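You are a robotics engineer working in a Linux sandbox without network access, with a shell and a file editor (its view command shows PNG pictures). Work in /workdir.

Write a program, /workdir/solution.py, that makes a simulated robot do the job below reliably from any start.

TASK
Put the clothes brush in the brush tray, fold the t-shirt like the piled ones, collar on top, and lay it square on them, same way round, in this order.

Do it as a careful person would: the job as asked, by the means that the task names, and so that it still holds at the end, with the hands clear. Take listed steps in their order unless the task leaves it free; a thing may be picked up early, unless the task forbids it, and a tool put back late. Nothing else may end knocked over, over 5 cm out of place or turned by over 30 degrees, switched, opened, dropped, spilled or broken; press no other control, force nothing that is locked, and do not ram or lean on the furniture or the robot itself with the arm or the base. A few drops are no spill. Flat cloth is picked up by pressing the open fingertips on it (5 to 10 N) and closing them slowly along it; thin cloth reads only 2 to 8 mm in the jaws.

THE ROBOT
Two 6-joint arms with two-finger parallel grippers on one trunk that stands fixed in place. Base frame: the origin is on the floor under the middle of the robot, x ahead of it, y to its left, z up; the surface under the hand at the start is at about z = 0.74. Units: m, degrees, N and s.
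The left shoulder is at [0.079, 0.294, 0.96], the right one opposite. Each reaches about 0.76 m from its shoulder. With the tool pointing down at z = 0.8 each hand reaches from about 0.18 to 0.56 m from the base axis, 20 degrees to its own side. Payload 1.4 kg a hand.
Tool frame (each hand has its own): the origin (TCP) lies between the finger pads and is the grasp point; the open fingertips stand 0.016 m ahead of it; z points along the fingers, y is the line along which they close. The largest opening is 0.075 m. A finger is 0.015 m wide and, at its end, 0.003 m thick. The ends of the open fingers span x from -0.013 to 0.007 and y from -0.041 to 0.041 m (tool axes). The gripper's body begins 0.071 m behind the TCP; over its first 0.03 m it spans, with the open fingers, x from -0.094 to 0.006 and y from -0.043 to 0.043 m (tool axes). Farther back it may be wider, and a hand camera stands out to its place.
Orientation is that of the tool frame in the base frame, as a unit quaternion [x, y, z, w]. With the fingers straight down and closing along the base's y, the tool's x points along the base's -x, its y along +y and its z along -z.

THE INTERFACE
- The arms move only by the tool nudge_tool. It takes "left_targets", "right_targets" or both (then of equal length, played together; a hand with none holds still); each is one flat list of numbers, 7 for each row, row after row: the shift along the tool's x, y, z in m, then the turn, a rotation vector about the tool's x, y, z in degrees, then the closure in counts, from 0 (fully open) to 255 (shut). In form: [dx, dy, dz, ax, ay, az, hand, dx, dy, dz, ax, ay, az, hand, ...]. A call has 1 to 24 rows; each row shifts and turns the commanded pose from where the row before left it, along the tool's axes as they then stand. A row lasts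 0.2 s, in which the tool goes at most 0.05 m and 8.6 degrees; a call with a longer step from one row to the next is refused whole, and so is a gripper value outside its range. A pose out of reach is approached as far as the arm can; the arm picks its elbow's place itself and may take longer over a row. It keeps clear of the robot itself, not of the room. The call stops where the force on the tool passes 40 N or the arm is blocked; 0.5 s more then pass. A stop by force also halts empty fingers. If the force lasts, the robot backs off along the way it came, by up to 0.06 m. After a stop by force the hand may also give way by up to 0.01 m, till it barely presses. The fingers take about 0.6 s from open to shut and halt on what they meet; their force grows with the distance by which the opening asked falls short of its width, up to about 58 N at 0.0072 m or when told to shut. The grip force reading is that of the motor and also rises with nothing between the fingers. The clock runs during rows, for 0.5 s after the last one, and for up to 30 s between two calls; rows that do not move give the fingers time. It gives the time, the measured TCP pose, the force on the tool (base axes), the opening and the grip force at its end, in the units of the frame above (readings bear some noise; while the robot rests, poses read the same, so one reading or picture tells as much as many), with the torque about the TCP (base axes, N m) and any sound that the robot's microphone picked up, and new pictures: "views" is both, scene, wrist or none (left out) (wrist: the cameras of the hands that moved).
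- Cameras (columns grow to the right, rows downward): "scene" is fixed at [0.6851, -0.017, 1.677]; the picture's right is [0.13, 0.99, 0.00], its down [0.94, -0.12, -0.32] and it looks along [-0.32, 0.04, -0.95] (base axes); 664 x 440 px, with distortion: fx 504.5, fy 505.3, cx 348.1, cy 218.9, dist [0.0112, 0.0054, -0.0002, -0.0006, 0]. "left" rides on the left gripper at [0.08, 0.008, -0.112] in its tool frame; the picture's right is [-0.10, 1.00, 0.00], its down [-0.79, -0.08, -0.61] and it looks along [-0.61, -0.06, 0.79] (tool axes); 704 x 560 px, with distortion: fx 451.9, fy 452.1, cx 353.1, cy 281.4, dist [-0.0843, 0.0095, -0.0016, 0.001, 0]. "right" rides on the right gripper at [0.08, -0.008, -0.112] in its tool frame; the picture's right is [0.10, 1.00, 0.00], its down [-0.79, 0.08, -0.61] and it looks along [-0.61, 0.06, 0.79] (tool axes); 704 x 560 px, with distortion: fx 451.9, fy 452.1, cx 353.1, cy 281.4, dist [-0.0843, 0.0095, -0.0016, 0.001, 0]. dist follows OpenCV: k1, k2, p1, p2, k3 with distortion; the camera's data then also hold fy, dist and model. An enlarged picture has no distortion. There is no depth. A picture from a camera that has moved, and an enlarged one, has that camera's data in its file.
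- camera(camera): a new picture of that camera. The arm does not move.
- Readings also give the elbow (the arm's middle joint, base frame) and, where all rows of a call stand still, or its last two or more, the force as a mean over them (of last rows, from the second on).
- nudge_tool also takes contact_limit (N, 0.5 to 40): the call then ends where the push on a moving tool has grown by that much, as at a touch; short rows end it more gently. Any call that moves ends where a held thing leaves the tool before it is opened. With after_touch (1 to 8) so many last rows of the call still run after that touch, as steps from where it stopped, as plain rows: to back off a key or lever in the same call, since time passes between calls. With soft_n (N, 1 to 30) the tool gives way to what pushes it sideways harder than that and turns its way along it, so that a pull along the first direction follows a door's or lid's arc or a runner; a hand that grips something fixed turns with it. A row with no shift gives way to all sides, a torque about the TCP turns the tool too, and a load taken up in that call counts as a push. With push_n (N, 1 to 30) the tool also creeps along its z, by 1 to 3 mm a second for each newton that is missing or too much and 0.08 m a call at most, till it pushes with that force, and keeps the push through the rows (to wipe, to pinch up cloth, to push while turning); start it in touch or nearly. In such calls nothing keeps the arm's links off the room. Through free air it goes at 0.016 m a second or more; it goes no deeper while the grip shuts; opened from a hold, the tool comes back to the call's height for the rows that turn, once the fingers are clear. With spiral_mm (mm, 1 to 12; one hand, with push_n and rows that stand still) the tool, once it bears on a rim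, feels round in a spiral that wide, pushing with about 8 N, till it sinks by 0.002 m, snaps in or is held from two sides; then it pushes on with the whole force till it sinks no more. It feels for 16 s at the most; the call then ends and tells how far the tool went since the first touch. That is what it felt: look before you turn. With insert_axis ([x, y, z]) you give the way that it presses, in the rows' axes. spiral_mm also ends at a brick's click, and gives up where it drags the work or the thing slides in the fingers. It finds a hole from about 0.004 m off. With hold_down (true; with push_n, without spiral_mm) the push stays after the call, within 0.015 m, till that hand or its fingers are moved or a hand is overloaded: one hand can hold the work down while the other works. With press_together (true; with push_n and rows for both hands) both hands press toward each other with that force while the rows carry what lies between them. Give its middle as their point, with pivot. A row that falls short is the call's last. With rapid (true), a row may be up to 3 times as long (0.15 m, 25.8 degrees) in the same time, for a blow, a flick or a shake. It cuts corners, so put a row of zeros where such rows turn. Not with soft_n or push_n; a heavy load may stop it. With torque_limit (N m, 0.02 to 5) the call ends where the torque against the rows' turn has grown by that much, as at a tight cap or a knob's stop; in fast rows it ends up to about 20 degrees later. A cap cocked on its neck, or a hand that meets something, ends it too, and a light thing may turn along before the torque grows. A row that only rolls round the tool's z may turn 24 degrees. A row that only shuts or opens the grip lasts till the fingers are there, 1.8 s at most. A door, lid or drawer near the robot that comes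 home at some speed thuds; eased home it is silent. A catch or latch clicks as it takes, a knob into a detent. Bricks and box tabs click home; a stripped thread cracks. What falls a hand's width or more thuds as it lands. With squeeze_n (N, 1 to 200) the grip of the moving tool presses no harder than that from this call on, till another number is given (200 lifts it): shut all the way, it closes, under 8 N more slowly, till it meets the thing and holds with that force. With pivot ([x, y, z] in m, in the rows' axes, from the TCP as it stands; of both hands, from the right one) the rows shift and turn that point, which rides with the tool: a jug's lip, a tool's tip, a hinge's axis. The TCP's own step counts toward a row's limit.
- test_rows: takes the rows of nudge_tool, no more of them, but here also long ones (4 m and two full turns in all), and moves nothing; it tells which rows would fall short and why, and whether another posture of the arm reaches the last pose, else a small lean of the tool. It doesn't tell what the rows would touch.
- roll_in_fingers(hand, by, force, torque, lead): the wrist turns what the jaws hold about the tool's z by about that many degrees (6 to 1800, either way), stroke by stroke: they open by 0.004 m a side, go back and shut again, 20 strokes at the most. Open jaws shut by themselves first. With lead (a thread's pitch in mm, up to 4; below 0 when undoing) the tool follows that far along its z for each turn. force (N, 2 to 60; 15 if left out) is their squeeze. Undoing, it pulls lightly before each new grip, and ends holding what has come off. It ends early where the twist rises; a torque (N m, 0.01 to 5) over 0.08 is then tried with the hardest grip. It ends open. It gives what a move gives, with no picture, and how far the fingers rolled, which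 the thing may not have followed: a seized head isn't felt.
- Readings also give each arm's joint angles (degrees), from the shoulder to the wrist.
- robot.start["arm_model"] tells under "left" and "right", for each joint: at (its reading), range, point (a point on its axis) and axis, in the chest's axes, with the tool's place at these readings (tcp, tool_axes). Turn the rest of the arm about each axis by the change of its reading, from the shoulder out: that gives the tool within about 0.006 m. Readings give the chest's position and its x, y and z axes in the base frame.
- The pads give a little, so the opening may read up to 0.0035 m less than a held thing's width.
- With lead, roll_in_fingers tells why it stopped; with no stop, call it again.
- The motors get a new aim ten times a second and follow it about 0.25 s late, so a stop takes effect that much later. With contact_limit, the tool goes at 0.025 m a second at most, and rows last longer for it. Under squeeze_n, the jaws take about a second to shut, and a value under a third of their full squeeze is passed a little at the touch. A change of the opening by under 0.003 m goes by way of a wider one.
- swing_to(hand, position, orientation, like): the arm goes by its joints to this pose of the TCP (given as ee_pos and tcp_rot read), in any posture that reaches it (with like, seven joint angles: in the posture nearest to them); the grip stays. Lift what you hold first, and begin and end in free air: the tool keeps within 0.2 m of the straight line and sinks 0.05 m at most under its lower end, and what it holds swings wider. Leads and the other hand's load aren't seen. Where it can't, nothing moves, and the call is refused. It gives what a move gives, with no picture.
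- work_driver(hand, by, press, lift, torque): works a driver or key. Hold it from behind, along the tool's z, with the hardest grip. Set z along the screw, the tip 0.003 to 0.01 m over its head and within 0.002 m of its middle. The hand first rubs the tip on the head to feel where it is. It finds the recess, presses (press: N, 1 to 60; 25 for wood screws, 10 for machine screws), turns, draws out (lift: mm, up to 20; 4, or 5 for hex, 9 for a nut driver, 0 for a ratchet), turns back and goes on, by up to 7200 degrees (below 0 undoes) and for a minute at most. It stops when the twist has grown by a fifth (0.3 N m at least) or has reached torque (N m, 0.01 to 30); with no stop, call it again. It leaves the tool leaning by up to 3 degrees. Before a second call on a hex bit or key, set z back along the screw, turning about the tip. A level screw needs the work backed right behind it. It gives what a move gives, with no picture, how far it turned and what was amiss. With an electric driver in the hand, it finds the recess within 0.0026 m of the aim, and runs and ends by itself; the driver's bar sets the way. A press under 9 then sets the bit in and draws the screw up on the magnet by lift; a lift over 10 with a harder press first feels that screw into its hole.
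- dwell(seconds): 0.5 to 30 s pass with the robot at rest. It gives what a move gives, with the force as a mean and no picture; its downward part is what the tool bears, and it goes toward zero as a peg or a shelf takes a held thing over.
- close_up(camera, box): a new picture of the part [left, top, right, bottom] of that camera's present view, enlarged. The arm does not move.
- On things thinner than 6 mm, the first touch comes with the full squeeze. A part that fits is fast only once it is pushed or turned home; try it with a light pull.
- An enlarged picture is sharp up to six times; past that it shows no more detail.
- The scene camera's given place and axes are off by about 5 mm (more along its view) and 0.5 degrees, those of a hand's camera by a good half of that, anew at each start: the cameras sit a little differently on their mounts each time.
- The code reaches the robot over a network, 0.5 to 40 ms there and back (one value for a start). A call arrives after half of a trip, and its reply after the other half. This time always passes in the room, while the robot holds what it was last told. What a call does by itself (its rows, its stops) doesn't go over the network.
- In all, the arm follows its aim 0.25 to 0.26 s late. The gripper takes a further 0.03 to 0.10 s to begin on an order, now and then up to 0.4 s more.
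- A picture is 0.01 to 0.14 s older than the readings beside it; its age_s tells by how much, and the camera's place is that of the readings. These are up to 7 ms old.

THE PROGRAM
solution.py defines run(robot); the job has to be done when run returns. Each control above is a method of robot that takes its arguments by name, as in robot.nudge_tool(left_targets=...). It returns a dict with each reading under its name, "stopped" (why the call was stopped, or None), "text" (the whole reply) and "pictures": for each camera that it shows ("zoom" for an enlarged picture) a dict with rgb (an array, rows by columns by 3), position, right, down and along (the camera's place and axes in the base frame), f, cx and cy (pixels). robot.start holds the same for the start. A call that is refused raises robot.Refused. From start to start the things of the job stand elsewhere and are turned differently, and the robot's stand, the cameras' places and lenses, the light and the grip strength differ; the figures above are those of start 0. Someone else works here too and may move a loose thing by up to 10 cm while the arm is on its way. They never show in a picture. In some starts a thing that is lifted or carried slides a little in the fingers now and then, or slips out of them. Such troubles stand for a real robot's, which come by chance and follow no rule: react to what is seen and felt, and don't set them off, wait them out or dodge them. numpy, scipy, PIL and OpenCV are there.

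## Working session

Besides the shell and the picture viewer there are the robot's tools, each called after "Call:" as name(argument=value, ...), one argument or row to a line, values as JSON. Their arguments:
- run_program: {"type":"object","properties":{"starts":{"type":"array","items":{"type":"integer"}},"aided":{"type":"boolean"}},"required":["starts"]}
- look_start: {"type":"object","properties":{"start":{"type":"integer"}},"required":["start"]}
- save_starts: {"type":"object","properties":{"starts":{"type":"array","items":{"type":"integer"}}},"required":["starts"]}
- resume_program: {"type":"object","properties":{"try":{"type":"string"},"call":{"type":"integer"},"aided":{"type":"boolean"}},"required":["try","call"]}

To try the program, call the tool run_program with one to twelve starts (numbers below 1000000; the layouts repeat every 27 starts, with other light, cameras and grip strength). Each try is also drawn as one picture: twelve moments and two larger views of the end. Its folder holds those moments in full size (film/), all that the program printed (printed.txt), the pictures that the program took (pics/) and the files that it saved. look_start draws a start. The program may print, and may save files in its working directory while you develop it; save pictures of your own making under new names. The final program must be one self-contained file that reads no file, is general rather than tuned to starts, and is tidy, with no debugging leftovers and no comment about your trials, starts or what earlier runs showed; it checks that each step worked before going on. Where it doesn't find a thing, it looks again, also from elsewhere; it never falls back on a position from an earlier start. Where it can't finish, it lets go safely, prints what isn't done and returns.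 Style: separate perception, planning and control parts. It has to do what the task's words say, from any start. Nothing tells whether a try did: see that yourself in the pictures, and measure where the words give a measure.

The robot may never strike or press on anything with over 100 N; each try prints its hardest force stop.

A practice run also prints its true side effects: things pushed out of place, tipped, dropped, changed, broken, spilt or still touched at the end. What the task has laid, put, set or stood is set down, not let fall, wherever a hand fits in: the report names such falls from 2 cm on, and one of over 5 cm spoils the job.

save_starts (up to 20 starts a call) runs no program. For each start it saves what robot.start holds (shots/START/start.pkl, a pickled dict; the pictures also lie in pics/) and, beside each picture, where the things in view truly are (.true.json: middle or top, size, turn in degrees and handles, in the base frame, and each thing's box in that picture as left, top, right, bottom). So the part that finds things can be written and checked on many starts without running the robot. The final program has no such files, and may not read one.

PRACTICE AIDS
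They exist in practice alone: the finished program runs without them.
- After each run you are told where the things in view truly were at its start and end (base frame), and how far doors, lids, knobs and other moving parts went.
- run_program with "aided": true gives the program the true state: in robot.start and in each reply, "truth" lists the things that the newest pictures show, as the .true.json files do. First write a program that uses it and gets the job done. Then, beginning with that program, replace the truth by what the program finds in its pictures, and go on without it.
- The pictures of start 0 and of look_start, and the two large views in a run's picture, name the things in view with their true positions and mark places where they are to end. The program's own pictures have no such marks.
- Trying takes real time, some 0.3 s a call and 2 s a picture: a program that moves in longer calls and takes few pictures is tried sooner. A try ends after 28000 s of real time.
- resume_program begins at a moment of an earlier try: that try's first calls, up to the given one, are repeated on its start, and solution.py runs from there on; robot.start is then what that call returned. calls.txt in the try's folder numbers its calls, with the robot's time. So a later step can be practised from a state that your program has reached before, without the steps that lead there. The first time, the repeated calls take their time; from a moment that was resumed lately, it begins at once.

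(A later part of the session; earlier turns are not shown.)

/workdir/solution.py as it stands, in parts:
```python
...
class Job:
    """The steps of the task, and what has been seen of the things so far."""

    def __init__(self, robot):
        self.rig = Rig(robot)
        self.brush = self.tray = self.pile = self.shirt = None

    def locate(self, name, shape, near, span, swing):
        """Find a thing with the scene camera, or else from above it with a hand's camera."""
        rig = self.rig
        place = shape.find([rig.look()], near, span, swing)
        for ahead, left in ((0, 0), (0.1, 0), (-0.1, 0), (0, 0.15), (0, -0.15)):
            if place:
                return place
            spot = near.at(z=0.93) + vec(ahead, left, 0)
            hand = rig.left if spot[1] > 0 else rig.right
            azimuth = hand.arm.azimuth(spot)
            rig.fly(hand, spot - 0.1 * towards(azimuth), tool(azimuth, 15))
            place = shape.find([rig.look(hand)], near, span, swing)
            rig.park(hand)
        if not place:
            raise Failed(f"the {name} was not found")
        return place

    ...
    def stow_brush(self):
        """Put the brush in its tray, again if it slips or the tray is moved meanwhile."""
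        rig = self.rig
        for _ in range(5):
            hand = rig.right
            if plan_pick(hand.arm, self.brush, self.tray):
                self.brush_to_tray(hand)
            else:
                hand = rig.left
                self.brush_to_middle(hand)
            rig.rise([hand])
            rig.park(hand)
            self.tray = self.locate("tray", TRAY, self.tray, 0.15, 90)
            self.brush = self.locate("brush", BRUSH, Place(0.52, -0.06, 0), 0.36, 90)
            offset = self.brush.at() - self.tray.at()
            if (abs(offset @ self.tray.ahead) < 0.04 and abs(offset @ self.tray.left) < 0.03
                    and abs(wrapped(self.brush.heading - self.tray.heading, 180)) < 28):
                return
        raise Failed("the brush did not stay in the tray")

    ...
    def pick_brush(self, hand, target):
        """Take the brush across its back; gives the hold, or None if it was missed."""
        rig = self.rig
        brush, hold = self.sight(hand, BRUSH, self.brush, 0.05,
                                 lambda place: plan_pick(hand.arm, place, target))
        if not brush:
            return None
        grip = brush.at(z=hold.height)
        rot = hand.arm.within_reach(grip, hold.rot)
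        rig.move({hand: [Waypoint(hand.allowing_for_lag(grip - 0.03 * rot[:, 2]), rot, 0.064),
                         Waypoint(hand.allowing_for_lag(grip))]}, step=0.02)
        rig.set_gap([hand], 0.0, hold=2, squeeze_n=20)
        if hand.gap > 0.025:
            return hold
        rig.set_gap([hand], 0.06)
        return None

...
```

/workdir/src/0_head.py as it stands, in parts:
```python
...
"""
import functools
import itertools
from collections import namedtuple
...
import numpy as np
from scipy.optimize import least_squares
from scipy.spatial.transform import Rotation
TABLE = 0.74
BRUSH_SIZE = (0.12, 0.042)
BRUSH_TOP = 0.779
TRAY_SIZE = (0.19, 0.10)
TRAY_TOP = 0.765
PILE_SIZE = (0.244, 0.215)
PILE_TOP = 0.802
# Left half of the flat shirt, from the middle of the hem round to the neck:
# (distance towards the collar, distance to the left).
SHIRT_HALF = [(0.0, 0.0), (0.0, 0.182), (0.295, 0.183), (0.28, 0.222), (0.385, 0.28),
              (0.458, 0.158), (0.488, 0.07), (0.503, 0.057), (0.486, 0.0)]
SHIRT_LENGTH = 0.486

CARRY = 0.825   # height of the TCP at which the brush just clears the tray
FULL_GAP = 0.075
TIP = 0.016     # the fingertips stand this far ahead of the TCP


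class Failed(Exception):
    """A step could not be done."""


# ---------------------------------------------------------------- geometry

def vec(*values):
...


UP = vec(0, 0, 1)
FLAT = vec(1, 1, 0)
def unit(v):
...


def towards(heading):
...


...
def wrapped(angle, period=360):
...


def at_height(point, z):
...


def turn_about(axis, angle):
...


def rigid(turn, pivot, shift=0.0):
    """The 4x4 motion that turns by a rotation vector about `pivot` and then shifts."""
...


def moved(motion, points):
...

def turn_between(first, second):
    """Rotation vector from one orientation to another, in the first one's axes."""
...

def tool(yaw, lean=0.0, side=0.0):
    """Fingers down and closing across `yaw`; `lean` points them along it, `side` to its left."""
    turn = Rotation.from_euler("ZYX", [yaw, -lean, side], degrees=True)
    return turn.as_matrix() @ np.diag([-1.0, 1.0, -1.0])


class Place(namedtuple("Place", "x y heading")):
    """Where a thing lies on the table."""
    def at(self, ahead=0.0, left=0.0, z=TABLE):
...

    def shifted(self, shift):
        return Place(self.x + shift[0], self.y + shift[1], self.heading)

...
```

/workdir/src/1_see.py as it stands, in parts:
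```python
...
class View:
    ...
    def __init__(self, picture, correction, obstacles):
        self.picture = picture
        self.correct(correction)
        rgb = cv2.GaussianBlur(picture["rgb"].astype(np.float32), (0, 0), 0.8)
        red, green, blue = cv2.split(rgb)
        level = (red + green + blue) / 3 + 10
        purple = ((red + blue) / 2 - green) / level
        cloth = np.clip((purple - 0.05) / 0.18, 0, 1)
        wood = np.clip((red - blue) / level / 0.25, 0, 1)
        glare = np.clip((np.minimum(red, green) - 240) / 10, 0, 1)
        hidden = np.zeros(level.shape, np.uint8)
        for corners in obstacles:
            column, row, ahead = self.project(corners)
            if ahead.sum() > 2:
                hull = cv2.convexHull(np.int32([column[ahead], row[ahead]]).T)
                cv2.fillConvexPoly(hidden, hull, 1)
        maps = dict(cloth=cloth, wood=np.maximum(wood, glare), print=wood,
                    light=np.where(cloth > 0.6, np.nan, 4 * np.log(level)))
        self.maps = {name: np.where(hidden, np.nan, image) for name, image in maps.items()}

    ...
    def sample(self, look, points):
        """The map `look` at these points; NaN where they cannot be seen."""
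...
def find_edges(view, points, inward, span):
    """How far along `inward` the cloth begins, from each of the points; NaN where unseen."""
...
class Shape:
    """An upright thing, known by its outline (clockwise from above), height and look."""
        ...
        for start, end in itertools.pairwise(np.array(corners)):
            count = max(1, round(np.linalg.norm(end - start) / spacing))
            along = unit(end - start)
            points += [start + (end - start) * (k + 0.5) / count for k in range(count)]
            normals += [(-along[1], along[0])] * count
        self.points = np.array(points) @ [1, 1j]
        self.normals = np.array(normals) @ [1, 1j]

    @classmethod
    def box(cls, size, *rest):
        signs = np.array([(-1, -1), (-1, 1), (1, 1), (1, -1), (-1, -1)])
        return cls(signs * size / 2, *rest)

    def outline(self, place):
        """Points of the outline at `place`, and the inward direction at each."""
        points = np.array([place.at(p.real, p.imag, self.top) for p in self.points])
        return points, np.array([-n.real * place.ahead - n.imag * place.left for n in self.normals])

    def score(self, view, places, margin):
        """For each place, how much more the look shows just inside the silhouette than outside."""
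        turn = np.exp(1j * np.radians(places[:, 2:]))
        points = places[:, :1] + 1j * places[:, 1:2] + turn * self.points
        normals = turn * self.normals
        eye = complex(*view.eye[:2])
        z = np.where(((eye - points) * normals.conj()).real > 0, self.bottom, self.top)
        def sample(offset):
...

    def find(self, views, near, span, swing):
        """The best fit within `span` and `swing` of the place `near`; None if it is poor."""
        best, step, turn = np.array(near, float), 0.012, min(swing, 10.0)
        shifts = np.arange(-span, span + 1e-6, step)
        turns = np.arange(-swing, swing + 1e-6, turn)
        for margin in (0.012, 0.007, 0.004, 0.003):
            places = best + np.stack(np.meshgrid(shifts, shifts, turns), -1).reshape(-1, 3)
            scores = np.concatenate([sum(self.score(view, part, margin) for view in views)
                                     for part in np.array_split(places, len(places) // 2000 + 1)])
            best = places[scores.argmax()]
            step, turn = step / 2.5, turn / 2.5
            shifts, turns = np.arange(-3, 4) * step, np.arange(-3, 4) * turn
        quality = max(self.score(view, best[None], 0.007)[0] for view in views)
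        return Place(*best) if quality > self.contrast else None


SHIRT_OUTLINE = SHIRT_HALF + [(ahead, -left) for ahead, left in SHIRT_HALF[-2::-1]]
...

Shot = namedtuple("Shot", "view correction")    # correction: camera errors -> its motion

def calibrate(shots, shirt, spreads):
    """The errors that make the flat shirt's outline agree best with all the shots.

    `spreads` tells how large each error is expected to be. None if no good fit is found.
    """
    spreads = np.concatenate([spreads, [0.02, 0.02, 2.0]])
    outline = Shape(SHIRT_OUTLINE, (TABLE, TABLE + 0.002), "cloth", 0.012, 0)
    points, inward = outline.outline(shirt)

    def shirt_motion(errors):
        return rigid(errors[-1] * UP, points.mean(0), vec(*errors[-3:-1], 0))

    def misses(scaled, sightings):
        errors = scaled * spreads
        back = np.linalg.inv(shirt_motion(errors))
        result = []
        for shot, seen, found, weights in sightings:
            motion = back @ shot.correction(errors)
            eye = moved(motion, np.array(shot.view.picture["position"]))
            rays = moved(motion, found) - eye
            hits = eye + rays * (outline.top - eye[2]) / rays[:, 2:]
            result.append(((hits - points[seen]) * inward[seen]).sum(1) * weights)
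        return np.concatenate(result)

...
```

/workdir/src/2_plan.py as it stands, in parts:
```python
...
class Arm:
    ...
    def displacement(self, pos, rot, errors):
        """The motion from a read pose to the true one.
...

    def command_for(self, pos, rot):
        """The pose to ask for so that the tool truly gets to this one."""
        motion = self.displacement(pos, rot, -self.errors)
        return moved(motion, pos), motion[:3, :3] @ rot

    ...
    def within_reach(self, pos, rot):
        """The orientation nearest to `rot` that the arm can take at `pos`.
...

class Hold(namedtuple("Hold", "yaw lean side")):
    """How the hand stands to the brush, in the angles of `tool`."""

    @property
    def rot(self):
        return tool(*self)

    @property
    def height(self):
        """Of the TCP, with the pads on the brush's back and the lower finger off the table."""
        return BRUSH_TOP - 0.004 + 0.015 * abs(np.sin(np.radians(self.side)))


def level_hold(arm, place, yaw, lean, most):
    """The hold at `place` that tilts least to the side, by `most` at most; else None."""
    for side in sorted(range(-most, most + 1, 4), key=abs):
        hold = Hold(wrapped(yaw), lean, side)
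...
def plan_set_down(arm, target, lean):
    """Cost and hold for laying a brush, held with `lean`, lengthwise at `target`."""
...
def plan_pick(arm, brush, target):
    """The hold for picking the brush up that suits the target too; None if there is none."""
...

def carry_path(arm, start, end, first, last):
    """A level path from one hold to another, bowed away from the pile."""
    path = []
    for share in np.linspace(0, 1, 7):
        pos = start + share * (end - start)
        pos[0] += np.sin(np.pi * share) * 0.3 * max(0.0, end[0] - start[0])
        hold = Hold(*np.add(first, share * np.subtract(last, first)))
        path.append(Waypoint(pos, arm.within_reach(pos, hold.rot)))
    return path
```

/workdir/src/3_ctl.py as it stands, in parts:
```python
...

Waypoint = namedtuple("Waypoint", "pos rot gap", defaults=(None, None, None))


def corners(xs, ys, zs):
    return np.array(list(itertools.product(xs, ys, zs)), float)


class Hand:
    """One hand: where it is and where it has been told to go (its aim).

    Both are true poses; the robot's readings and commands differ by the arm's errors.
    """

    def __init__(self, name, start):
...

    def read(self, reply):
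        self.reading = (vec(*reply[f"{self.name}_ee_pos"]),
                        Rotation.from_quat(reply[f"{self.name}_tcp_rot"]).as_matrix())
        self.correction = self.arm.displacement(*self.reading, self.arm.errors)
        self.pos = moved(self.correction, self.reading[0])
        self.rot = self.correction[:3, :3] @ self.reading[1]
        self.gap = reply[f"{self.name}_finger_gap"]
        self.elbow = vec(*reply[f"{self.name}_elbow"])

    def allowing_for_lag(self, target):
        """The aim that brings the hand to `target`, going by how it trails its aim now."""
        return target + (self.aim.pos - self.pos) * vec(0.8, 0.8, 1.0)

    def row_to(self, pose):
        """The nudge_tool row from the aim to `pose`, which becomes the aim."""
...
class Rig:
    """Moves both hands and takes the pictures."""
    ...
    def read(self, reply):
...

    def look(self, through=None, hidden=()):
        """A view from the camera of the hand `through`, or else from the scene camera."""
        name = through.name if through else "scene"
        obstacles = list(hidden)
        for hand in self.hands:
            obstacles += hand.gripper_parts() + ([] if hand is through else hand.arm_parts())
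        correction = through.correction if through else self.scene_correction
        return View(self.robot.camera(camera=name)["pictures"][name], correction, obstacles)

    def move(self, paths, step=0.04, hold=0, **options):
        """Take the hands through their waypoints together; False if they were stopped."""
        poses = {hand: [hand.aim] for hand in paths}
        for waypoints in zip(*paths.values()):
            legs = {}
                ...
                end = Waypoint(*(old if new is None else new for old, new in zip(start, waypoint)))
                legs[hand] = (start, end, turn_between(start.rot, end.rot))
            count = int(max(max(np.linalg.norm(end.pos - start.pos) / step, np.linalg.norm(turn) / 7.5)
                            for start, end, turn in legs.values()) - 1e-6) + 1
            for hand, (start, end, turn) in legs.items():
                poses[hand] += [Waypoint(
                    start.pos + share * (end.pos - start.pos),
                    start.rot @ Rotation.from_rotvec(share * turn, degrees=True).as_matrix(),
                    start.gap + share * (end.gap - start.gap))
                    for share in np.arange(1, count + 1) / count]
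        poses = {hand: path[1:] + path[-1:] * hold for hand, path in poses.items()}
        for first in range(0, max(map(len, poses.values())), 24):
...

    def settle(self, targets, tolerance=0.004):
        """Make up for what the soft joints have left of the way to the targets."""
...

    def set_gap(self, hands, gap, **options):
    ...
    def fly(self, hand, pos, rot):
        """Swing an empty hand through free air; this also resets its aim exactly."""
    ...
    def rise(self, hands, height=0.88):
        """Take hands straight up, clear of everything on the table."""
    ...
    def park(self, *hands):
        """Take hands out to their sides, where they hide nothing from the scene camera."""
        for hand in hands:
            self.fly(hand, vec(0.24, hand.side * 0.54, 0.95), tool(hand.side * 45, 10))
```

```bash
cd /workdir; python3 - <<'E'
s=open('src/0_head.py').read()
a=s.index('PILE_SIZE'); b=s.index('class Failed')
s=s[:a]+'''PILE_TOP = 0.802
# Left halves of outlines, as (distance towards the collar, distance to the left):
# a piled shirt's from its middle, the flat shirt's from the middle of its hem.
PILE_HALF = [(-0.122, 0.0), (-0.117, 0.09), (-0.04, 0.101), (0.07, 0.106), (0.111, 0.088),
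             (0.111, 0.0)]
SHIRT_HALF = [(0.0, 0.0), (0.0, 0.182), (0.295, 0.183), (0.28, 0.222), (0.385, 0.28),
              (0.458, 0.158), (0.488, 0.07), (0.503, 0.057), (0.486, 0.0)]
CUFF = (0.34, 0.255)    # the middle of the left cuff
CUFF_SLANT = 30         # between a cuff's edge and the shirt's length
HALF_WIDTH = 0.103      # of a folded shirt

CARRY = 0.825           # height of the TCP at which the brush just clears the tray
FULL_GAP = 0.075
CLOTH_GAP = 0.001       # shut jaws read more than this with cloth between them
TIP = 0.016             # the fingertips stand this far ahead of the TCP


'''+s[b:]
s=s.replace('import functools\n','')
s=s.replace('''def tool(yaw''','''def between(first, second, share):
    """The orientation that lies this share of the way from one to another."""
    turn = Rotation.from_rotvec(share * turn_between(first, second), degrees=True)
    return first @ turn.as_matrix()


def tool(yaw''')
s=s.replace('''    def shifted(self, shift):''','''    def local(self, points):
        """How far ahead and how far to the left the points are."""
        return (points - self.at()) @ self.ahead, (points - self.at()) @ self.left

    def shifted(self, shift):''')
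open('src/0_head.py','w').write(s)

s=open('src/1_see.py').read()
a=s.index('    def find(self, views'); b=s.index('Shot = namedtuple')
s=s[:a]+'''    def fit(self, view, near, span, swing):
        """The best place within `span` and `swing` of the place `near`, and its score."""
        best, step, turn = np.array(near, float), 0.012, min(swing, 10.0)
        shifts = np.arange(-span, span + 1e-6, step)
        turns = np.arange(-swing, swing + 1e-6, turn)
        for margin in (0.012, 0.007, 0.004, 0.003):
            places = best + np.stack(np.meshgrid(shifts, shifts, turns), -1).reshape(-1, 3)
            scores = np.concatenate([self.score(view, part, margin)
                                     for part in np.array_split(places, len(places) // 2000 + 1)])
            best = places[scores.argmax()]
            step, turn = step / 2.5, turn / 2.5
            shifts, turns = np.arange(-3, 4) * step, np.arange(-3, 4) * turn
        return Place(*best), self.score(view, best[None], 0.007)[0]

    def find(self, view, near, span, swing):
        """That best place; None if the fit is poor."""
        place, score = self.fit(view, near, span, swing)
        return place if score > self.contrast else None

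    def follow(self, view, place):
        """`place`, unless the view, which may be partly hidden, shows the thing elsewhere."""
        elsewhere, score = self.fit(view, place, 0.132, 40)
        return elsewhere if score > max(0.5, self.fit(view, place, 0.012, 4)[1] + 0.25) else place


def mirrored(half):
    return half + [(ahead, -left) for ahead, left in half[-2::-1]]


LYING = (TABLE, TABLE + 0.003)
SHIRT = Shape(mirrored(SHIRT_HALF), LYING, "cloth", 0.012, 0.5)
SHIRT_LEFT = Shape([(0.0, -0.08)] + SHIRT_HALF[1:], LYING, "cloth", 0.015, 0.4)
PILE = Shape(mirrored(PILE_HALF), (TABLE + 0.012, PILE_TOP - 0.007), "cloth", 0.02, 0.6)
BRUSH = Shape.box(vec(*BRUSH_SIZE), (BRUSH_TOP - 0.018, BRUSH_TOP), "wood", 0.012, 0.35)
TRAY = Shape.box(vec(*TRAY_SIZE), (TABLE + 0.01, TRAY_TOP), "light", 0.018, 0.72, (0.2, 0.6, 1, 2))


class Patch:
    """The piece of cloth round `centre`, whatever its shape, as points that fill it.

    Later views fill in what earlier ones do not show; `unseen` is where its rim stays unknown.
    """

    def __init__(self, views, centre):
        steps = np.arange(-0.36, 0.36, 0.003)
        grid = centre + np.stack(np.meshgrid(steps, steps, [0.0]), -1)[:, :, 0]
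        cloth = np.full(grid.shape[:2], np.nan)
        for view in views:
            cloth = np.where(np.isnan(cloth), view.sample("cloth", grid), cloth)
        pieces, _ = ndimage.label(ndimage.binary_opening(cloth > 0.5, iterations=2))
        middle = pieces[(np.linalg.norm(grid - centre, axis=-1) < 0.1) & (pieces > 0)]
        piece = ndimage.binary_fill_holes(pieces == np.bincount(middle, minlength=2)[1:].argmax() + 1)
        self.points = grid[piece] if middle.size else np.empty((0, 3))
        self.unseen = grid[ndimage.binary_dilation(piece) & ~piece & np.isnan(cloth)]

    def extent(self, origin, outward, width=0.008):
        """How far the cloth reaches from `origin` along `outward`, within `width` of that line."""
        offsets = self.points - origin
        near = abs(offsets @ np.cross(UP, outward)) < width
        return (offsets[near] @ outward).max(initial=0.0)

    def rectangle(self, heading):
        """The place, length and width of the rectangle round the cloth that is nearest `heading`."""
        (x, y), size, angle = cv2.minAreaRect(np.float32(self.points[:, :2]))
        place = Place(x, y, heading + wrapped(angle - heading, 90))
        return (place, *(np.ptp(offsets) for offsets in place.local(self.points)))


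'''+s[b:]
s=s.replace('''    outline = Shape(SHIRT_OUTLINE, (TABLE, TABLE + 0.002), "cloth", 0.012, 0)
    points, inward = outline.outline(shirt)''','''    points, inward = SHIRT.outline(shirt)''').replace('outline.top','SHIRT.top')
s=s.replace('''        maps = dict(cloth=cloth, wood=np.maximum(wood, glare), print=wood,''','''        maps = dict(cloth=cloth, wood=np.maximum(wood, glare), print=wood,''')
open('src/1_see.py','w').write(s)
s=open('src/0_head.py').read()
s=s.replace('from scipy.optimize','from scipy import ndimage\nfrom scipy.optimize')
open('src/0_head.py','w').write(s)

s=open('src/2_plan.py').read()
a=s.index('class Hold')
s=s[:a]+'''Waypoint = namedtuple("Waypoint", "pos rot gap", defaults=(None, None, None))


def lookout(arm, spot):
    """A pose from which the hand's camera has a clear view of a spot on the table."""
    azimuth = arm.azimuth(spot)
    distance = np.linalg.norm((spot - arm.base) * FLAT)
    reach = np.clip(distance - 0.06, 0.26, 0.47)
    lean = np.degrees(np.arctan2(distance - reach + 0.08, 0.32)) - 22
    return at_height(arm.base + reach * towards(azimuth), 0.95), tool(azimuth, lean)


'''+s[a:]
a=s.index('def carry_path')
s=s[:a]+'''def carry_path(arm, start, end, first, last, pile):
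    """A low path from one hold to another; it bows away from the pile, or else rises over it."""
    path = []
    for share in np.linspace(0, 1, 7):
        pos = at_height(start + share * (end - start), CARRY)
        pos[0] += np.sin(np.pi * share) * 0.3 * max(0.0, end[0] - start[0])
        if np.all(np.abs(pile.local(pos)) < 0.19):
            pos[2] += PILE_TOP - TRAY_TOP
        hold = Hold(*np.add(first, share * np.subtract(last, first)))
        path.append(Waypoint(pos, arm.within_reach(pos, hold.rot)))
    return path


# How an edge of cloth is pinched: the jaws' opening, how far outside the edge the outer finger
# comes down, the tilt that puts that finger lower, the share of its way that the inner finger
# is spared, and how thick the edge is.
Style = namedtuple("Style", "gap clear dip scoop thickness")
CUFF_PINCH = Style(0.035, 0.005, 2, 0.0, 0.004)
SIDE_PINCH = Style(0.03, 0.002, 2, 0.0, 0.008)
HEM_PINCH = Style(0.035, 0.012, 10, 0.7, 0.008)
FOLD_PINCH = Style(0.045, 0.012, 12, 0.7, 0.02)


class Pinch(namedtuple("Pinch", "edge inward rot style")):
    """A point of an edge of cloth, the way from it into the cloth, and the tool's orientation."""

    @classmethod
    def plan(cls, arm, edge, inward, rot, style):
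        rot = turn_about(np.cross(inward, UP), style.dip) @ rot
        pinch = cls(at_height(edge, TABLE), inward, rot, style)
        return pinch._replace(rot=arm.within_reach(pinch.tcp, rot))

    @property
    def tcp(self):
        """Where the TCP is when the outer fingertip stands on the table."""
        closing = self.rot[:, 1] * np.sign(self.rot[:, 1] @ self.inward)
        fingertip = self.edge - self.style.clear * self.inward
        return fingertip - TIP * self.rot[:, 2] + self.style.gap / 2 * closing


def clear_of_stand(tip, yaw):
    """An orientation near `yaw` 0 that leans back to keep the hand's camera off the robot's stand."""
    return tool(yaw, np.interp(tip[0], (0.235, 0.32), (-28, 0)))


def arc_path(arm, start, tip, rot, height):
    """An arc from the waypoint `start` that ends with the fingertips at `tip`."""
    end = tip - TIP * arm.within_reach(tip + TIP * UP, rot)[:, 2]
    path = []
    for share in np.linspace(0, 1, 7)[1:]:
        pos = (start.pos + (end - start.pos) * (1 - np.cos(np.pi * share)) / 2
               + height * np.sin(np.pi * share) * UP)
        path.append(Waypoint(pos, arm.within_reach(pos, between(start.rot, rot, share))))
    return path


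def facing(side, heading):
    """How the hand on this side holds a cross edge of the shirt: leaning towards the other hand."""
    return tool(heading - 90 * side, 23)


def paired_path(arm, side, left, stations):
    """One hand's part in carrying a cross edge through stations (place, distance ahead, height)."""
    path = []
    for place, ahead, z in stations:
        pos = place.at(ahead, left, z)
        path.append(Waypoint(pos, arm.within_reach(pos, facing(side, place.heading))))
    return path


'''
open('src/2_plan.py','w').write(s)

s=open('src/3_ctl.py').read()
s=s.replace('''Waypoint = namedtuple("Waypoint", "pos rot gap", defaults=(None, None, None))


''','')
s=s.replace('''                legs[hand] = (start, end, turn_between(start.rot, end.rot))
            count = int(max(max(np.linalg.norm(end.pos - start.pos) / step, np.linalg.norm(turn) / 7.5)
                            for start, end, turn in legs.values()) - 1e-6) + 1
            for hand, (start, end, turn) in legs.items():
                poses[hand] += [Waypoint(
                    start.pos + share * (end.pos - start.pos),
                    start.rot @ Rotation.from_rotvec(share * turn, degrees=True).as_matrix(),
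                    start.gap + share * (end.gap - start.gap))
                    for share in np.arange(1, count + 1) / count]
''','''                legs[hand] = (start, end)
            count = 1 + int(max(max(np.linalg.norm(end.pos - start.pos) / step,
                                    np.linalg.norm(turn_between(start.rot, end.rot)) / 7.5)
                                for start, end in legs.values()))
            for hand, (start, end) in legs.items():
                poses[hand] += [Waypoint(start.pos + share * (end.pos - start.pos),
                                         between(start.rot, end.rot, share),
                                         start.gap + share * (end.gap - start.gap))
                                for share in np.arange(1, count + 1) / count]
''')
s=s.replace('''    def settle(self''','''    def press(self, paths, force):
        """Follow the paths while pushing down on the table with `force`."""
        down = unit(sum(-hand.aim.rot[2] for hand in paths))
        done = self.move(paths, push_n=force, insert_axis=down.tolist())
        for hand in paths:
            hand.aim = hand.aim._replace(pos=at_height(hand.aim.pos, hand.pos[2]))
        return done

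    def settle(self''')
s=s.replace('''    def look(self, through=None, hidden=()):''','''    def look(self, through=None):''').replace('obstacles = list(hidden)','obstacles = []')
s=s.replace('''        for hand in hands:
            self.fly(hand, vec(0.24, hand.side * 0.54, 0.95), tool(hand.side * 45, 10))
''','''        self.rise(hands)
        for hand in hands:
            spot = vec(0.24, hand.side * 0.54, 0.95)
            if np.linalg.norm(hand.pos - spot) > 0.03:
                self.fly(hand, spot, tool(hand.side * 45, 10))

    def look_at(self, spot):
        """A view of a spot on the table from the nearer hand, which is then parked again."""
        hand = self.left if spot[1] > 0 else self.right
        self.fly(hand, *lookout(hand.arm, spot))
        view = self.look(hand)
        self.park(hand)
        return view

    def pinch(self, pinches):
        """Take an edge of cloth with each of the hands; False, with open hands, if one misses."""
        for hand, pinch in pinches.items():
            self.fly(hand, pinch.tcp + 0.08 * UP - 0.07 * pinch.rot[:, 2] + vec(0.03, 0, 0), pinch.rot)
        self.move({hand: [Waypoint(pinch.tcp + (0.03 + pinch.style.thickness) * UP, pinch.rot,
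                                   pinch.style.gap)] for hand, pinch in pinches.items()})
        pinches = {hand: self.sharpen(hand, pinch) for hand, pinch in pinches.items()}
        self.move({hand: [Waypoint(hand.allowing_for_lag(pinch.tcp + lift * UP))
                          for lift in (0.012 + pinch.style.thickness, 0.003)]
                   for hand, pinch in pinches.items()}, step=0.02)
        paths = {}
        for hand, (_, inward, _, style) in pinches.items():
            paths[hand] = [Waypoint()] * 4 + [
                Waypoint(hand.aim.pos + share * style.scoop * style.gap / 2 * inward,
                         gap=(1 - share) * style.gap) for share in (0.25, 0.5, 0.75, 1, 1)]
        self.press(paths, 6)
        if self.holding(pinches):
            return True
        self.release(pinches)
        return False

    def sharpen(self, hand, pinch):
        """The pinch, moved to where the hand's own camera shows the edge."""
        along = np.linspace(-0.016, 0.016, 9)[:, None] * np.cross(UP, pinch.inward)
        points = pinch.edge + along + pinch.style.thickness / 2 * UP
        offsets = find_edges(self.look(hand), points, pinch.inward, 0.025)
        if np.isfinite(offsets).sum() < 3:
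            return pinch
        return pinch._replace(edge=pinch.edge + np.nanmedian(offsets) * pinch.inward)

    @staticmethod
    def holding(hands):
        return all(hand.gap > CLOTH_GAP for hand in hands)

    def release(self, hands):
        """Let go of cloth and take the hands away."""
        self.set_gap(hands, 0.028, hold=1)
        self.rise(hands, max(hand.aim.pos[2] for hand in hands) + 0.07)
        self.park(*hands)
''')
open('src/3_ctl.py','w').write(s)
E
cat > src/4_job.py <<'E'
# ------------------------------------------------------------------- steps

class Job:
    """The steps of the task, and what has been seen of the things so far."""

    # Where each hand studies the flat shirt from: (towards the collar, to the left, yaw).
    STUDY = dict(left=((0.2, 0.2, 25), (0.24, -0.08, -25), (0.1, 0.13, -90)),
                 right=((0.1, -0.15, 90), (0.18, -0.26, 25), (0.36, -0.36, 75)))

    def __init__(self, robot):
        self.rig = Rig(robot)
        self.brush = self.tray = self.pile = self.shirt = self.packet = None

    # Looking

    def locate(self, name, shape, near, span, swing):
        """Find a thing with the scene camera, or else from above it with a hand's camera."""
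        place = shape.find(self.rig.look(), near, span, swing)
        middle = shape.outline(near)[0].mean(0)
        for ahead, left in ((0, 0), (0.1, 0), (-0.1, 0), (0, 0.15), (0, -0.15)):
            place = place or shape.find(self.rig.look_at(middle + vec(ahead, left, 0)),
                                        near, span, swing)
        if not place:
            raise Failed(f"the {name} was not found")
        return place

    def observe(self, centre):
        """The cloth round `centre`; the hands' cameras add what the scene camera misses."""
        views = [self.rig.look()]
        patch = Patch(views, centre)
        while len(views) < 4 and (len(patch.unseen) > 12 or not len(patch.points)):
            gap = patch.unseen.mean(0) if len(patch.unseen) else centre
            views.append(self.rig.look_at(gap))
            patch = Patch(views, centre)
        if len(patch.points) < 1000:
            raise Failed("the t-shirt was not found")
        return patch

    def survey(self):
        self.rig.park(*self.rig.hands)
        self.shirt = self.locate("t-shirt", SHIRT, Place(0.25, 0.2, 0), 0.12, 30)
        self.calibrate()
        self.pile = self.locate("pile", PILE, Place(0.38, -0.24, 0), 0.18, 30)
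        self.tray = self.locate("tray", TRAY, Place(0.62, -0.22, 90), 0.2, 90)
        self.brush = self.locate("brush", BRUSH, Place(0.48, 0.1, 0), 0.25, 90)

    def calibrate(self):
        """Learn how the hands and the scene camera are off, from views of the flat shirt."""
        rig = self.rig
        view = rig.look()
        eye = view.eye
        shots = [Shot(view, lambda errors: rigid(errors[12:15], eye, errors[15:]))]
        parts = {rig.left: slice(0, 6), rig.right: slice(6, 12)}
        for hand, part in parts.items():
            for ahead, left, yaw in self.STUDY[hand.name]:
                rig.fly(hand, self.shirt.at(ahead, left, 0.92), tool(self.shirt.heading + yaw, 10))
                shots.append(Shot(rig.look(hand), lambda errors, arm=hand.arm, pose=hand.reading,
                                  part=part: arm.displacement(*pose, errors[part])))
            rig.park(hand)
        errors = calibrate(shots, self.shirt, 2 * HAND_SPREADS + SCENE_SPREADS)
        if errors is not None:
            rig.scene_correction = shots[0].correction(errors)
            for hand, part in parts.items():
                hand.allow_for(errors[part])

    # The brush

    def stow_brush(self):
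        """Put the brush in its tray, again if it slips or the tray is moved meanwhile."""
        rig = self.rig
        for _ in range(6):
            if plan_pick(rig.right.arm, self.brush, self.tray):
                self.carry_brush(rig.right, self.tray, is_tray=True)
            else:
                self.carry_brush(rig.left, Place(0.42, 0.04, 20), is_tray=False)
            rig.park(*rig.hands)
            self.tray = self.locate("tray", TRAY, self.tray, 0.15, 90)
            self.brush = self.locate("brush", BRUSH, Place(0.52, -0.06, 0), 0.36, 90)
            ahead, left = self.tray.local(self.brush.at())
            if (abs(ahead) < 0.04 and abs(left) < 0.03
                    and abs(wrapped(self.brush.heading - self.tray.heading, 180)) < 28):
                return
        raise Failed("the brush did not stay in the tray")

    def carry_brush(self, hand, target, is_tray):
        """Take the brush to the tray, or to a place from which the other hand can."""
        rig = self.rig
        first = self.pick_brush(hand, target)
        if not first:
            return
        above_hold = hand.pos[2] - first.height
        hold, path = first, []
        for _ in range(5):
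            if not path:
                last = plan_set_down(hand.arm, target, first.lean)[1]
                if not last:
                    raise Failed("the tray is out of reach")
                end = last.over(target)
                path = carry_path(hand.arm, hand.aim.pos, end, hold, last, self.pile)
            leg, path = path[:4], path[4:]
            if not rig.move({hand: leg}) or hand.gap < 0.025:
                break
            seen = TRAY.follow(rig.look(), target) if is_tray else target
            if seen is not target:
                target, hold, path = seen, Hold.of(hand.aim.rot), []
            elif not path:
                rig.move({hand: [Waypoint(hand.allowing_for_lag(end + 0.03 * UP), last.rot)]})
                end = hand.allowing_for_lag(end + (above_hold - 0.003) * UP)
                rig.move({hand: [Waypoint(end)]}, step=0.015)
                break
        else:
            rig.lower(hand)
        rig.set_gap([hand], 0.058, hold=1, squeeze_n=200)

    def pick_brush(self, hand, target):
        """Take the brush across its back; gives the hold, or None if it was missed."""
        rig = self.rig
        brush, hold = self.sight_brush(hand, target)
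        if not brush:
            return None
        grip = brush.at(z=hold.height)
        rot = hand.arm.within_reach(grip, hold.rot)
        if rig.move({hand: [Waypoint(hand.allowing_for_lag(grip - 0.03 * rot[:, 2]), rot, 0.064),
                            Waypoint(hand.allowing_for_lag(grip))]}, step=0.02):
            rig.set_gap([hand], 0.0, hold=2, squeeze_n=20)
            if hand.gap > 0.025:
                return hold
        rig.set_gap([hand], 0.06, squeeze_n=200)
        return None

    def sight_brush(self, hand, target):
        """Hover before the brush till the hand's camera shows it where it was expected.

        Gives its place as that hand sees it, and the hold; (None, None) if it is lost.
        """
        rig, place = self.rig, self.brush
        for _ in range(3):
            hold = plan_pick(hand.arm, place, target)
            if not hold:
                break
            hover = place.at(z=hold.height + 0.01) - 0.05 * hold.rot[:, 2]
            rig.rise([hand])
            rig.fly(hand, at_height(hover, 0.9), hold.rot)
            rig.move({hand: [Waypoint(hover, hand.arm.within_reach(hover, hold.rot), FULL_GAP)]})
            seen = BRUSH.find(rig.look(hand), place, 0.13, 60)
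            if not seen:
                break
            turned = seen.heading - place.heading
            if seen.distance(place) < 0.035 and abs(turned) < 12:
                return seen, hold._replace(yaw=hold.yaw + turned)
            place = seen
        return None, None

    # Folding

    def fold_shirt(self):
        self.fold_sleeve(-1, SHIRT)
        self.fold_sleeve(1, SHIRT_LEFT)
        self.fold_hem(self.tuck_sides())

    def fold_sleeve(self, side, outline):
        """Fold one side in, by carrying its cuff over to the middle of the back."""
        rig, hand = self.rig, self.rig.left
        for attempt in range(4):
            shirt = self.shirt = self.locate("t-shirt", outline, self.shirt, 0.12, 20)
            yaw = shirt.heading + side * CUFF_SLANT
            style = CUFF_PINCH._replace(clear=CUFF_PINCH.clear - 0.006 * attempt)
            cuff = Pinch.plan(hand.arm, shirt.at(CUFF[0], side * CUFF[1]),
                              towards(yaw - side * 90), tool(yaw, 20), style)
            if rig.pinch({hand: cuff}):
                tip = shirt.at(CUFF[0] + 0.025, -side * 0.005, TABLE + 0.022)
                rot = tool(shirt.heading - side * CUFF_SLANT, 25)
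                rig.move({hand: arc_path(hand.arm, hand.aim, tip, rot, 0.09)}, step=0.03)
                rig.release([hand])
                return
        raise Failed("a cuff could not be pinched")

    def measure_strip(self):
        """The shirt with its sides folded in; its place is taken from its upper part."""
        shirt = self.shirt
        patch = self.observe(shirt.at(0.25, 0, TABLE + 0.008))
        middles = [(patch.extent(shirt.at(ahead), shirt.left)
                    - patch.extent(shirt.at(ahead), -shirt.left)) / 2
                   for ahead in np.arange(0.24, 0.44, 0.02)]
        hem = 0.1 - patch.extent(shirt.at(0.1), -shirt.ahead, 0.04)
        self.shirt = shirt.shifted(hem * shirt.ahead
                                   + np.clip(np.median(middles), -0.025, 0.025) * shirt.left)
        return patch

    def tuck_sides(self):
        """Fold in whatever still sticks out at the sides, as the hem's corners do."""
        rig, hand = self.rig, self.rig.left
        for _ in range(5):
            patch, shirt = self.measure_strip(), self.shirt
            tuck = plan_tuck(hand.arm, patch, shirt)
            if not tuck:
                return patch
            pinch, tip, rot, height = tuck
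            if rig.pinch({hand: pinch}):
                rig.move({hand: arc_path(hand.arm, hand.aim, tip, rot, height)}, step=0.03)
                rig.release([hand])
        return self.measure_strip()

    def fold_hem(self, patch):
        """Lift the hem with both hands, which draws the collar into reach, and lay it on that."""
        rig = self.rig
        for _ in range(4):
            shirt, pinches = self.shirt, {}
            for hand in rig.hands:
                half = patch.extent(shirt.at(0.03), hand.side * shirt.left)
                inside = shirt.at(0.1, hand.side * np.clip(half - 0.02, 0.075, 0.095))
                edge = inside - patch.extent(inside, -shirt.ahead) * shirt.ahead
                pinches[hand] = Pinch.plan(hand.arm, edge, shirt.ahead,
                                           facing(hand.side, shirt.heading), HEM_PINCH)
            if rig.pinch(pinches):
                break
            patch = self.measure_strip()
        else:
            raise Failed("the hem could not be pinched")
        lefts = {hand: shirt.local(hand.aim.pos)[1] for hand in rig.hands}
        lift = 0.255 - shirt.x
        self.carry_edge(lefts, [(shirt, lift, z) for z in (0.86, 0.96, 1.04)])
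        neck = lift + 0.275
        points = np.array([shirt.at(neck, left) for left in np.linspace(-0.02, 0.02, 5)])
        offsets = find_edges(rig.look(), points, -shirt.ahead, 0.08)
        if np.isfinite(offsets).any():
            neck -= np.nanmedian(offsets)
        lefts = {hand: np.clip(left, -0.085, 0.085) for hand, left in lefts.items()}
        self.carry_edge(lefts, [(shirt, lift + 0.035, 0.96), (shirt, lift + 0.085, 0.895),
                                (shirt, neck - 0.095, 0.85), (shirt, neck - 0.015, 0.795)])
        rig.release(rig.hands)
        self.packet = shirt.shifted((neck - 0.09) * shirt.ahead)
        length, width = self.measure_packet()[1:]
        if length > 0.33 or width > 0.3:
            raise Failed("the hem did not stay on the collar")

    def carry_edge(self, lefts, stations):
        """Carry an edge through the stations, each hand this far to their left."""
        paths = {hand: paired_path(hand.arm, hand.side, left, stations)
                 for hand, left in lefts.items()}
        if not (self.rig.move(paths) and self.rig.holding(lefts)):
            raise Failed("the t-shirt was not carried to the end of its way")

    def measure_packet(self):
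        """The folded shirt, its length and its width."""
        patch = self.observe(self.packet.at(z=TABLE + 0.014))
        self.packet, length, width = patch.rectangle(self.packet.heading)
        return patch, length, width

    # Stacking

    def stack_shirt(self):
        self.pile = self.locate("pile", PILE, self.pile, 0.132, 40)
        self.spin_packet()
        self.lay_packet()

    def spin_packet(self):
        """Press on the packet and turn it on the table till its collar points at the robot."""
        rig, hand = self.rig, self.rig.left
        goal = Place(0.345, max(self.pile.y + 0.29, 0.06), 180)
        for _ in range(4):
            packet = self.packet
            turn = wrapped(goal.heading - packet.heading + 90) - 90
            if abs(turn) < 15 and packet.distance(goal) < 0.06:
                return
            turn += np.sign(turn) * 18
            yaw = hand.arm.azimuth(packet.at()) - 0.42 * turn
            start, end = (place.at(z=TABLE + 0.035) for place in (packet, goal))
            rig.fly(hand, start + 0.11 * UP, tool(yaw))
            rig.move({hand: [Waypoint(start, hand.arm.within_reach(start, tool(yaw)), 0.06)]})
            rig.press({hand: [Waypoint()] * 4}, 4)
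            start, way = hand.aim.pos, end - start
            rig.press({hand: [Waypoint(start + share * way, tool(yaw + share * turn))
                              for share in np.linspace(0, 1, 4)[1:]]}, 4)
            rig.park(hand)
            self.packet = goal
            self.measure_packet()
        raise Failed("the folded t-shirt did not turn round")

    def lay_packet(self):
        """Lift the packet by its fold and lay it over onto the pile, collar first."""
        rig = self.rig
        for _ in range(4):
            patch, length, width = self.measure_packet()
            packet, pinches = Place(*self.packet[:2], self.packet.heading - 180), {}
            for hand in rig.hands:
                half = patch.extent(packet.at(length / 2 - 0.03), hand.side * packet.left)
                inside = packet.at(0, hand.side * np.clip(half - 0.025, 0.07, 0.095))
                edge = inside + patch.extent(inside, packet.ahead) * packet.ahead
                pinches[hand] = Pinch.plan(hand.arm, edge, -packet.ahead,
                                           facing(hand.side, packet.heading), FOLD_PINCH)
            if rig.pinch(pinches):
                break
        else:
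            raise Failed("the folded t-shirt could not be pinched")
        lefts = {hand: packet.local(hand.aim.pos)[1] + hand.side * 0.002 for hand in rig.hands}
        high = PILE_TOP + length + 0.03
        self.carry_edge(lefts, [(packet, length / 2 - 0.03, 0.86), (packet, 0.07, 0.96),
                                (packet, 0.07, high - 0.01)])
        pile = self.pile = PILE.follow(rig.look(), self.pile)
        far = length / 2 - 0.005
        self.carry_edge(lefts, [(pile, far + 0.005, high)])
        self.carry_edge(lefts, [(pile, far - length * back, PILE_TOP + length * up) for back, up in
                                ((0.02, 0.95), (0.25, 0.72), (0.58, 0.43), (0.85, 0.16))])
        rig.release(rig.hands)
        self.observe(pile.at(z=PILE_TOP + 0.008))


def run(robot):
    job = Job(robot)
    steps = [("putting the brush in its tray", job.stow_brush),
             ("folding the t-shirt", job.fold_shirt),
             ("laying it square on the pile", job.stack_shirt)]
    try:
        job.survey()
        while steps:
            steps[0][1]()
            del steps[0]
    except (Failed, robot.Refused) as trouble:
        print(f"Not done: {', '.join(name for name, _ in steps)} ({trouble}).")
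        job.rig.let_go()
E
python3 - <<'E'
s=open('/workdir/src/2_plan.py').read()
s=s.replace('''        return BRUSH_TOP - 0.004 + 0.015 * abs(np.sin(np.radians(self.side)))
''','''        return BRUSH_TOP - 0.004 + 0.015 * abs(np.sin(np.radians(self.side)))

    def over(self, place):
        """Where the TCP belongs for the brush to end at `place`; a tilted one settles outwards."""
        return place.at(z=self.height) - 0.035 * np.sin(np.radians(self.side)) * towards(self.yaw + 90)
''')
s=s.replace('''    @property
    def rot(self):
        return tool(*self)
''','''    @classmethod
    def of(cls, rot):
        yaw, pitch, side = Rotation.from_matrix(rot @ tool(0)).as_euler("ZYX", degrees=True)
        return cls(yaw, -pitch, side)

    @property
    def rot(self):
        return tool(*self)
''')
s=s.replace('''def facing(side''','''def plan_tuck(arm, patch, shirt):
    """How to fold in the part that sticks out most at a side; None if none does by much.

    Gives the pinch, and the end of the fingertips' arc with their orientation and its height.
    """
    aheads, lefts = shirt.local(patch.points)
    corner = abs(lefts).argmax()
    if abs(lefts[corner]) < HALF_WIDTH + 0.02:
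        return None
    side, at_hem = np.sign(lefts[corner]), aheads[corner] < 0.1
    ahead = max(aheads[corner], 0.012) + (0.022 if at_hem else 0.0)
    half, further = (patch.extent(shirt.at(ahead + more), side * shirt.left) for more in (0, 0.06))
    slant = np.degrees(np.arctan2(half - further, 0.06)).clip(0, 30) if at_hem else 0.0
    edge = shirt.at(ahead, side * half)
    yaw = shirt.heading - side * slant
    pinch = Pinch.plan(arm, edge, towards(yaw - side * 90), clear_of_stand(edge, yaw), SIDE_PINCH)
    way = 2 * (half - HALF_WIDTH) + 0.015
    tip = shirt.at(0.032 if at_hem else ahead, side * (half - 0.015 - way), TABLE + 0.015)
    rot = clear_of_stand(tip, shirt.heading + side * slant / 2)
    return pinch, tip, rot, 0.02 + 0.33 * way


def facing(side''')
open('/workdir/src/2_plan.py','w').write(s)
s=open('/workdir/src/3_ctl.py').read()
s=s.replace('''    def read(self, reply):
        self.reading = (vec(*reply[f"{self.name}_ee_pos"]),
                        Rotation.from_quat(reply[f"{self.name}_tcp_rot"]).as_matrix())
        self.correction = self.arm.displacement(*self.reading, self.arm.errors)
        self.pos = moved(self.correction, self.reading[0])
        self.rot = self.correction[:3, :3] @ self.reading[1]
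        self.gap = reply[f"{self.name}_finger_gap"]
        self.elbow = vec(*reply[f"{self.name}_elbow"])
''','''    def read(self, reply):
        self.reading = (vec(*reply[f"{self.name}_ee_pos"]),
                        Rotation.from_quat(reply[f"{self.name}_tcp_rot"]).as_matrix())
        self.gap = reply[f"{self.name}_finger_gap"]
        self.elbow = vec(*reply[f"{self.name}_elbow"])
        self.pos, self.rot = self.arm.true_pose(*self.reading)

    def allow_for(self, errors):
        """From now on, reckon with these errors of the arm."""
        command = self.arm.command_for(*self.aim[:2])
        self.arm.errors = errors
        self.aim = Waypoint(*self.arm.true_pose(*command), self.aim.gap)
        self.pos, self.rot = self.arm.true_pose(*self.reading)
''')
s=s.replace('''        correction = through.correction if through else self.scene_correction
''','''        correction = (through.arm.displacement(*through.reading, through.arm.errors) if through
                      else self.scene_correction)
''')
s=s.rstrip()+'''

    def lower(self, hand):
        """Take a hand down till it, or what it holds, touches something."""
        pos = at_height(hand.aim.pos, BRUSH_TOP)
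        self.move({hand: [Waypoint(pos, hand.arm.within_reach(pos, hand.aim.rot))]}, contact_limit=12)

    def let_go(self):
        """Set down whatever the hands hold, and take them away."""
        with contextlib.suppress(Failed, self.robot.Refused):
            for hand in self.hands:
                if hand.aim.gap == 0 and self.holding([hand]):
                    self.lower(hand)
        with contextlib.suppress(Failed, self.robot.Refused):
            self.set_gap(self.hands, 0.06, hold=1, squeeze_n=200)
            self.park(*self.hands)


'''
open('/workdir/src/3_ctl.py','w').write(s)
s=open('/workdir/src/2_plan.py').read()
s=s.replace('''    def command_for(self, pos, rot):''','''    def true_pose(self, pos, rot):
        motion = self.displacement(pos, rot, self.errors)
        return moved(motion, pos), motion[:3, :3] @ rot

    def command_for(self, pos, rot):''')
open('/workdir/src/2_plan.py','w').write(s)
s=open('/workdir/src/0_head.py').read()
s=s.replace('import itertools','import contextlib\nimport itertools')
s=s.replace('''

class Failed''','''# How far a hand (three wrist joints, TCP) and the scene camera (turn, shift) tend to be off.
HAND_SPREADS = [3, 2, 3, 0.005, 0.005, 0.005]
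SCENE_SPREADS = [0.4, 0.4, 0.4, 0.004, 0.004, 0.009]


class Failed''',1)
open('/workdir/src/0_head.py','w').write(s)
E
grep -h -A3 "set_brush_down" runs/023_start4/printed.txt | head -30; grep TRUE runs/023_start4/printed.txt | tail -8
```

```text
[21] nudge <move<set_brush_down<brush_to_tray t=18.9 real=143 
       r [ 0.741 -0.176  0.809] e[-6 -1 -5] a2 F[4 0 0] gap 0.0417
[22] nudge <move<set_brush_down<brush_to_tray t=19.9 real=145 
       r [ 0.768 -0.174  0.813] e[14  2 23] a5 F[-6 -1  8] gap 0.0417
[23] nudge <move<set_gap<set_brush_down t=21.6 real=147 
       r [ 0.763 -0.175  0.804] e[ 9  2 14] a3 F[-1  1  0] gap 0.0576 right hand out of reach, approached as far as the arm can: row 1 (row 1: the arm is stretched; short by 0.0 m and 3.0 degrees)
[24] nudge <move<rise<stow_brush t=22.6 real=149 
       r [ 0.752 -0.177  0.865] e[-11  -2 -15] a0 F[9 0 1] gap 0.0578
        TRUE purple t-shirt {'centre': [0.519, 0.19, 0.742], 'corners': [[0.646, 0.465, 0.743], [0.259, 0.372, 0.743], [0.259, 0.008, 0.742], [0.646, -0.085, 0.743]], 'top_z': 0.747, 'own_corners': [[0.259, 0.008, 0.742], [0.259, 0.372, 0.743], [0.646, 0.465, 0.743], [0.646, -0.085, 0.743]], 'neck': [0.743, 0.19, 0.742]}
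        TRUE folded purple t-shirt {'centre': [0.378, -0.247, 0.792], 'yaw': -90.0, 'tilt': 0}
        TRUE brush tray {'centre': [0.721, -0.203, 0.752], 'yaw': -82.0, 'tilt': 0}
        TRUE clothes brush {'centre': [0.696, -0.054, 0.791], 'yaw': 26.0, 'tilt': 28}
        TRUE purple t-shirt {'centre': [0.507, 0.177, 0.742], 'corners': [[0.262, 0.373, 0.742], [0.244, 0.009, 0.742], [0.619, -0.102, 0.742], [0.645, 0.443, 0.742]], 'top_z': 0.746, 'own_corners': [[0.244, 0.009, 0.742], [0.262, 0.373, 0.742], [0.645, 0.443, 0.742], [0.619, -0.102, 0.742]], 'neck': [0.727, 0.164, 0.742]}
        TRUE clothes brush {'centre': [0.749, -0.203, 0.805], 'yaw': 64.0, 'tilt': 32}
        TRUE clothes brush {'centre': [0.748, -0.202, 0.804], 'yaw': 64.0, 'tilt': 31}
        TRUE clothes brush {'centre': [0.732, -0.19, 0.761], 'yaw': 91.0, 'tilt': 0}
```

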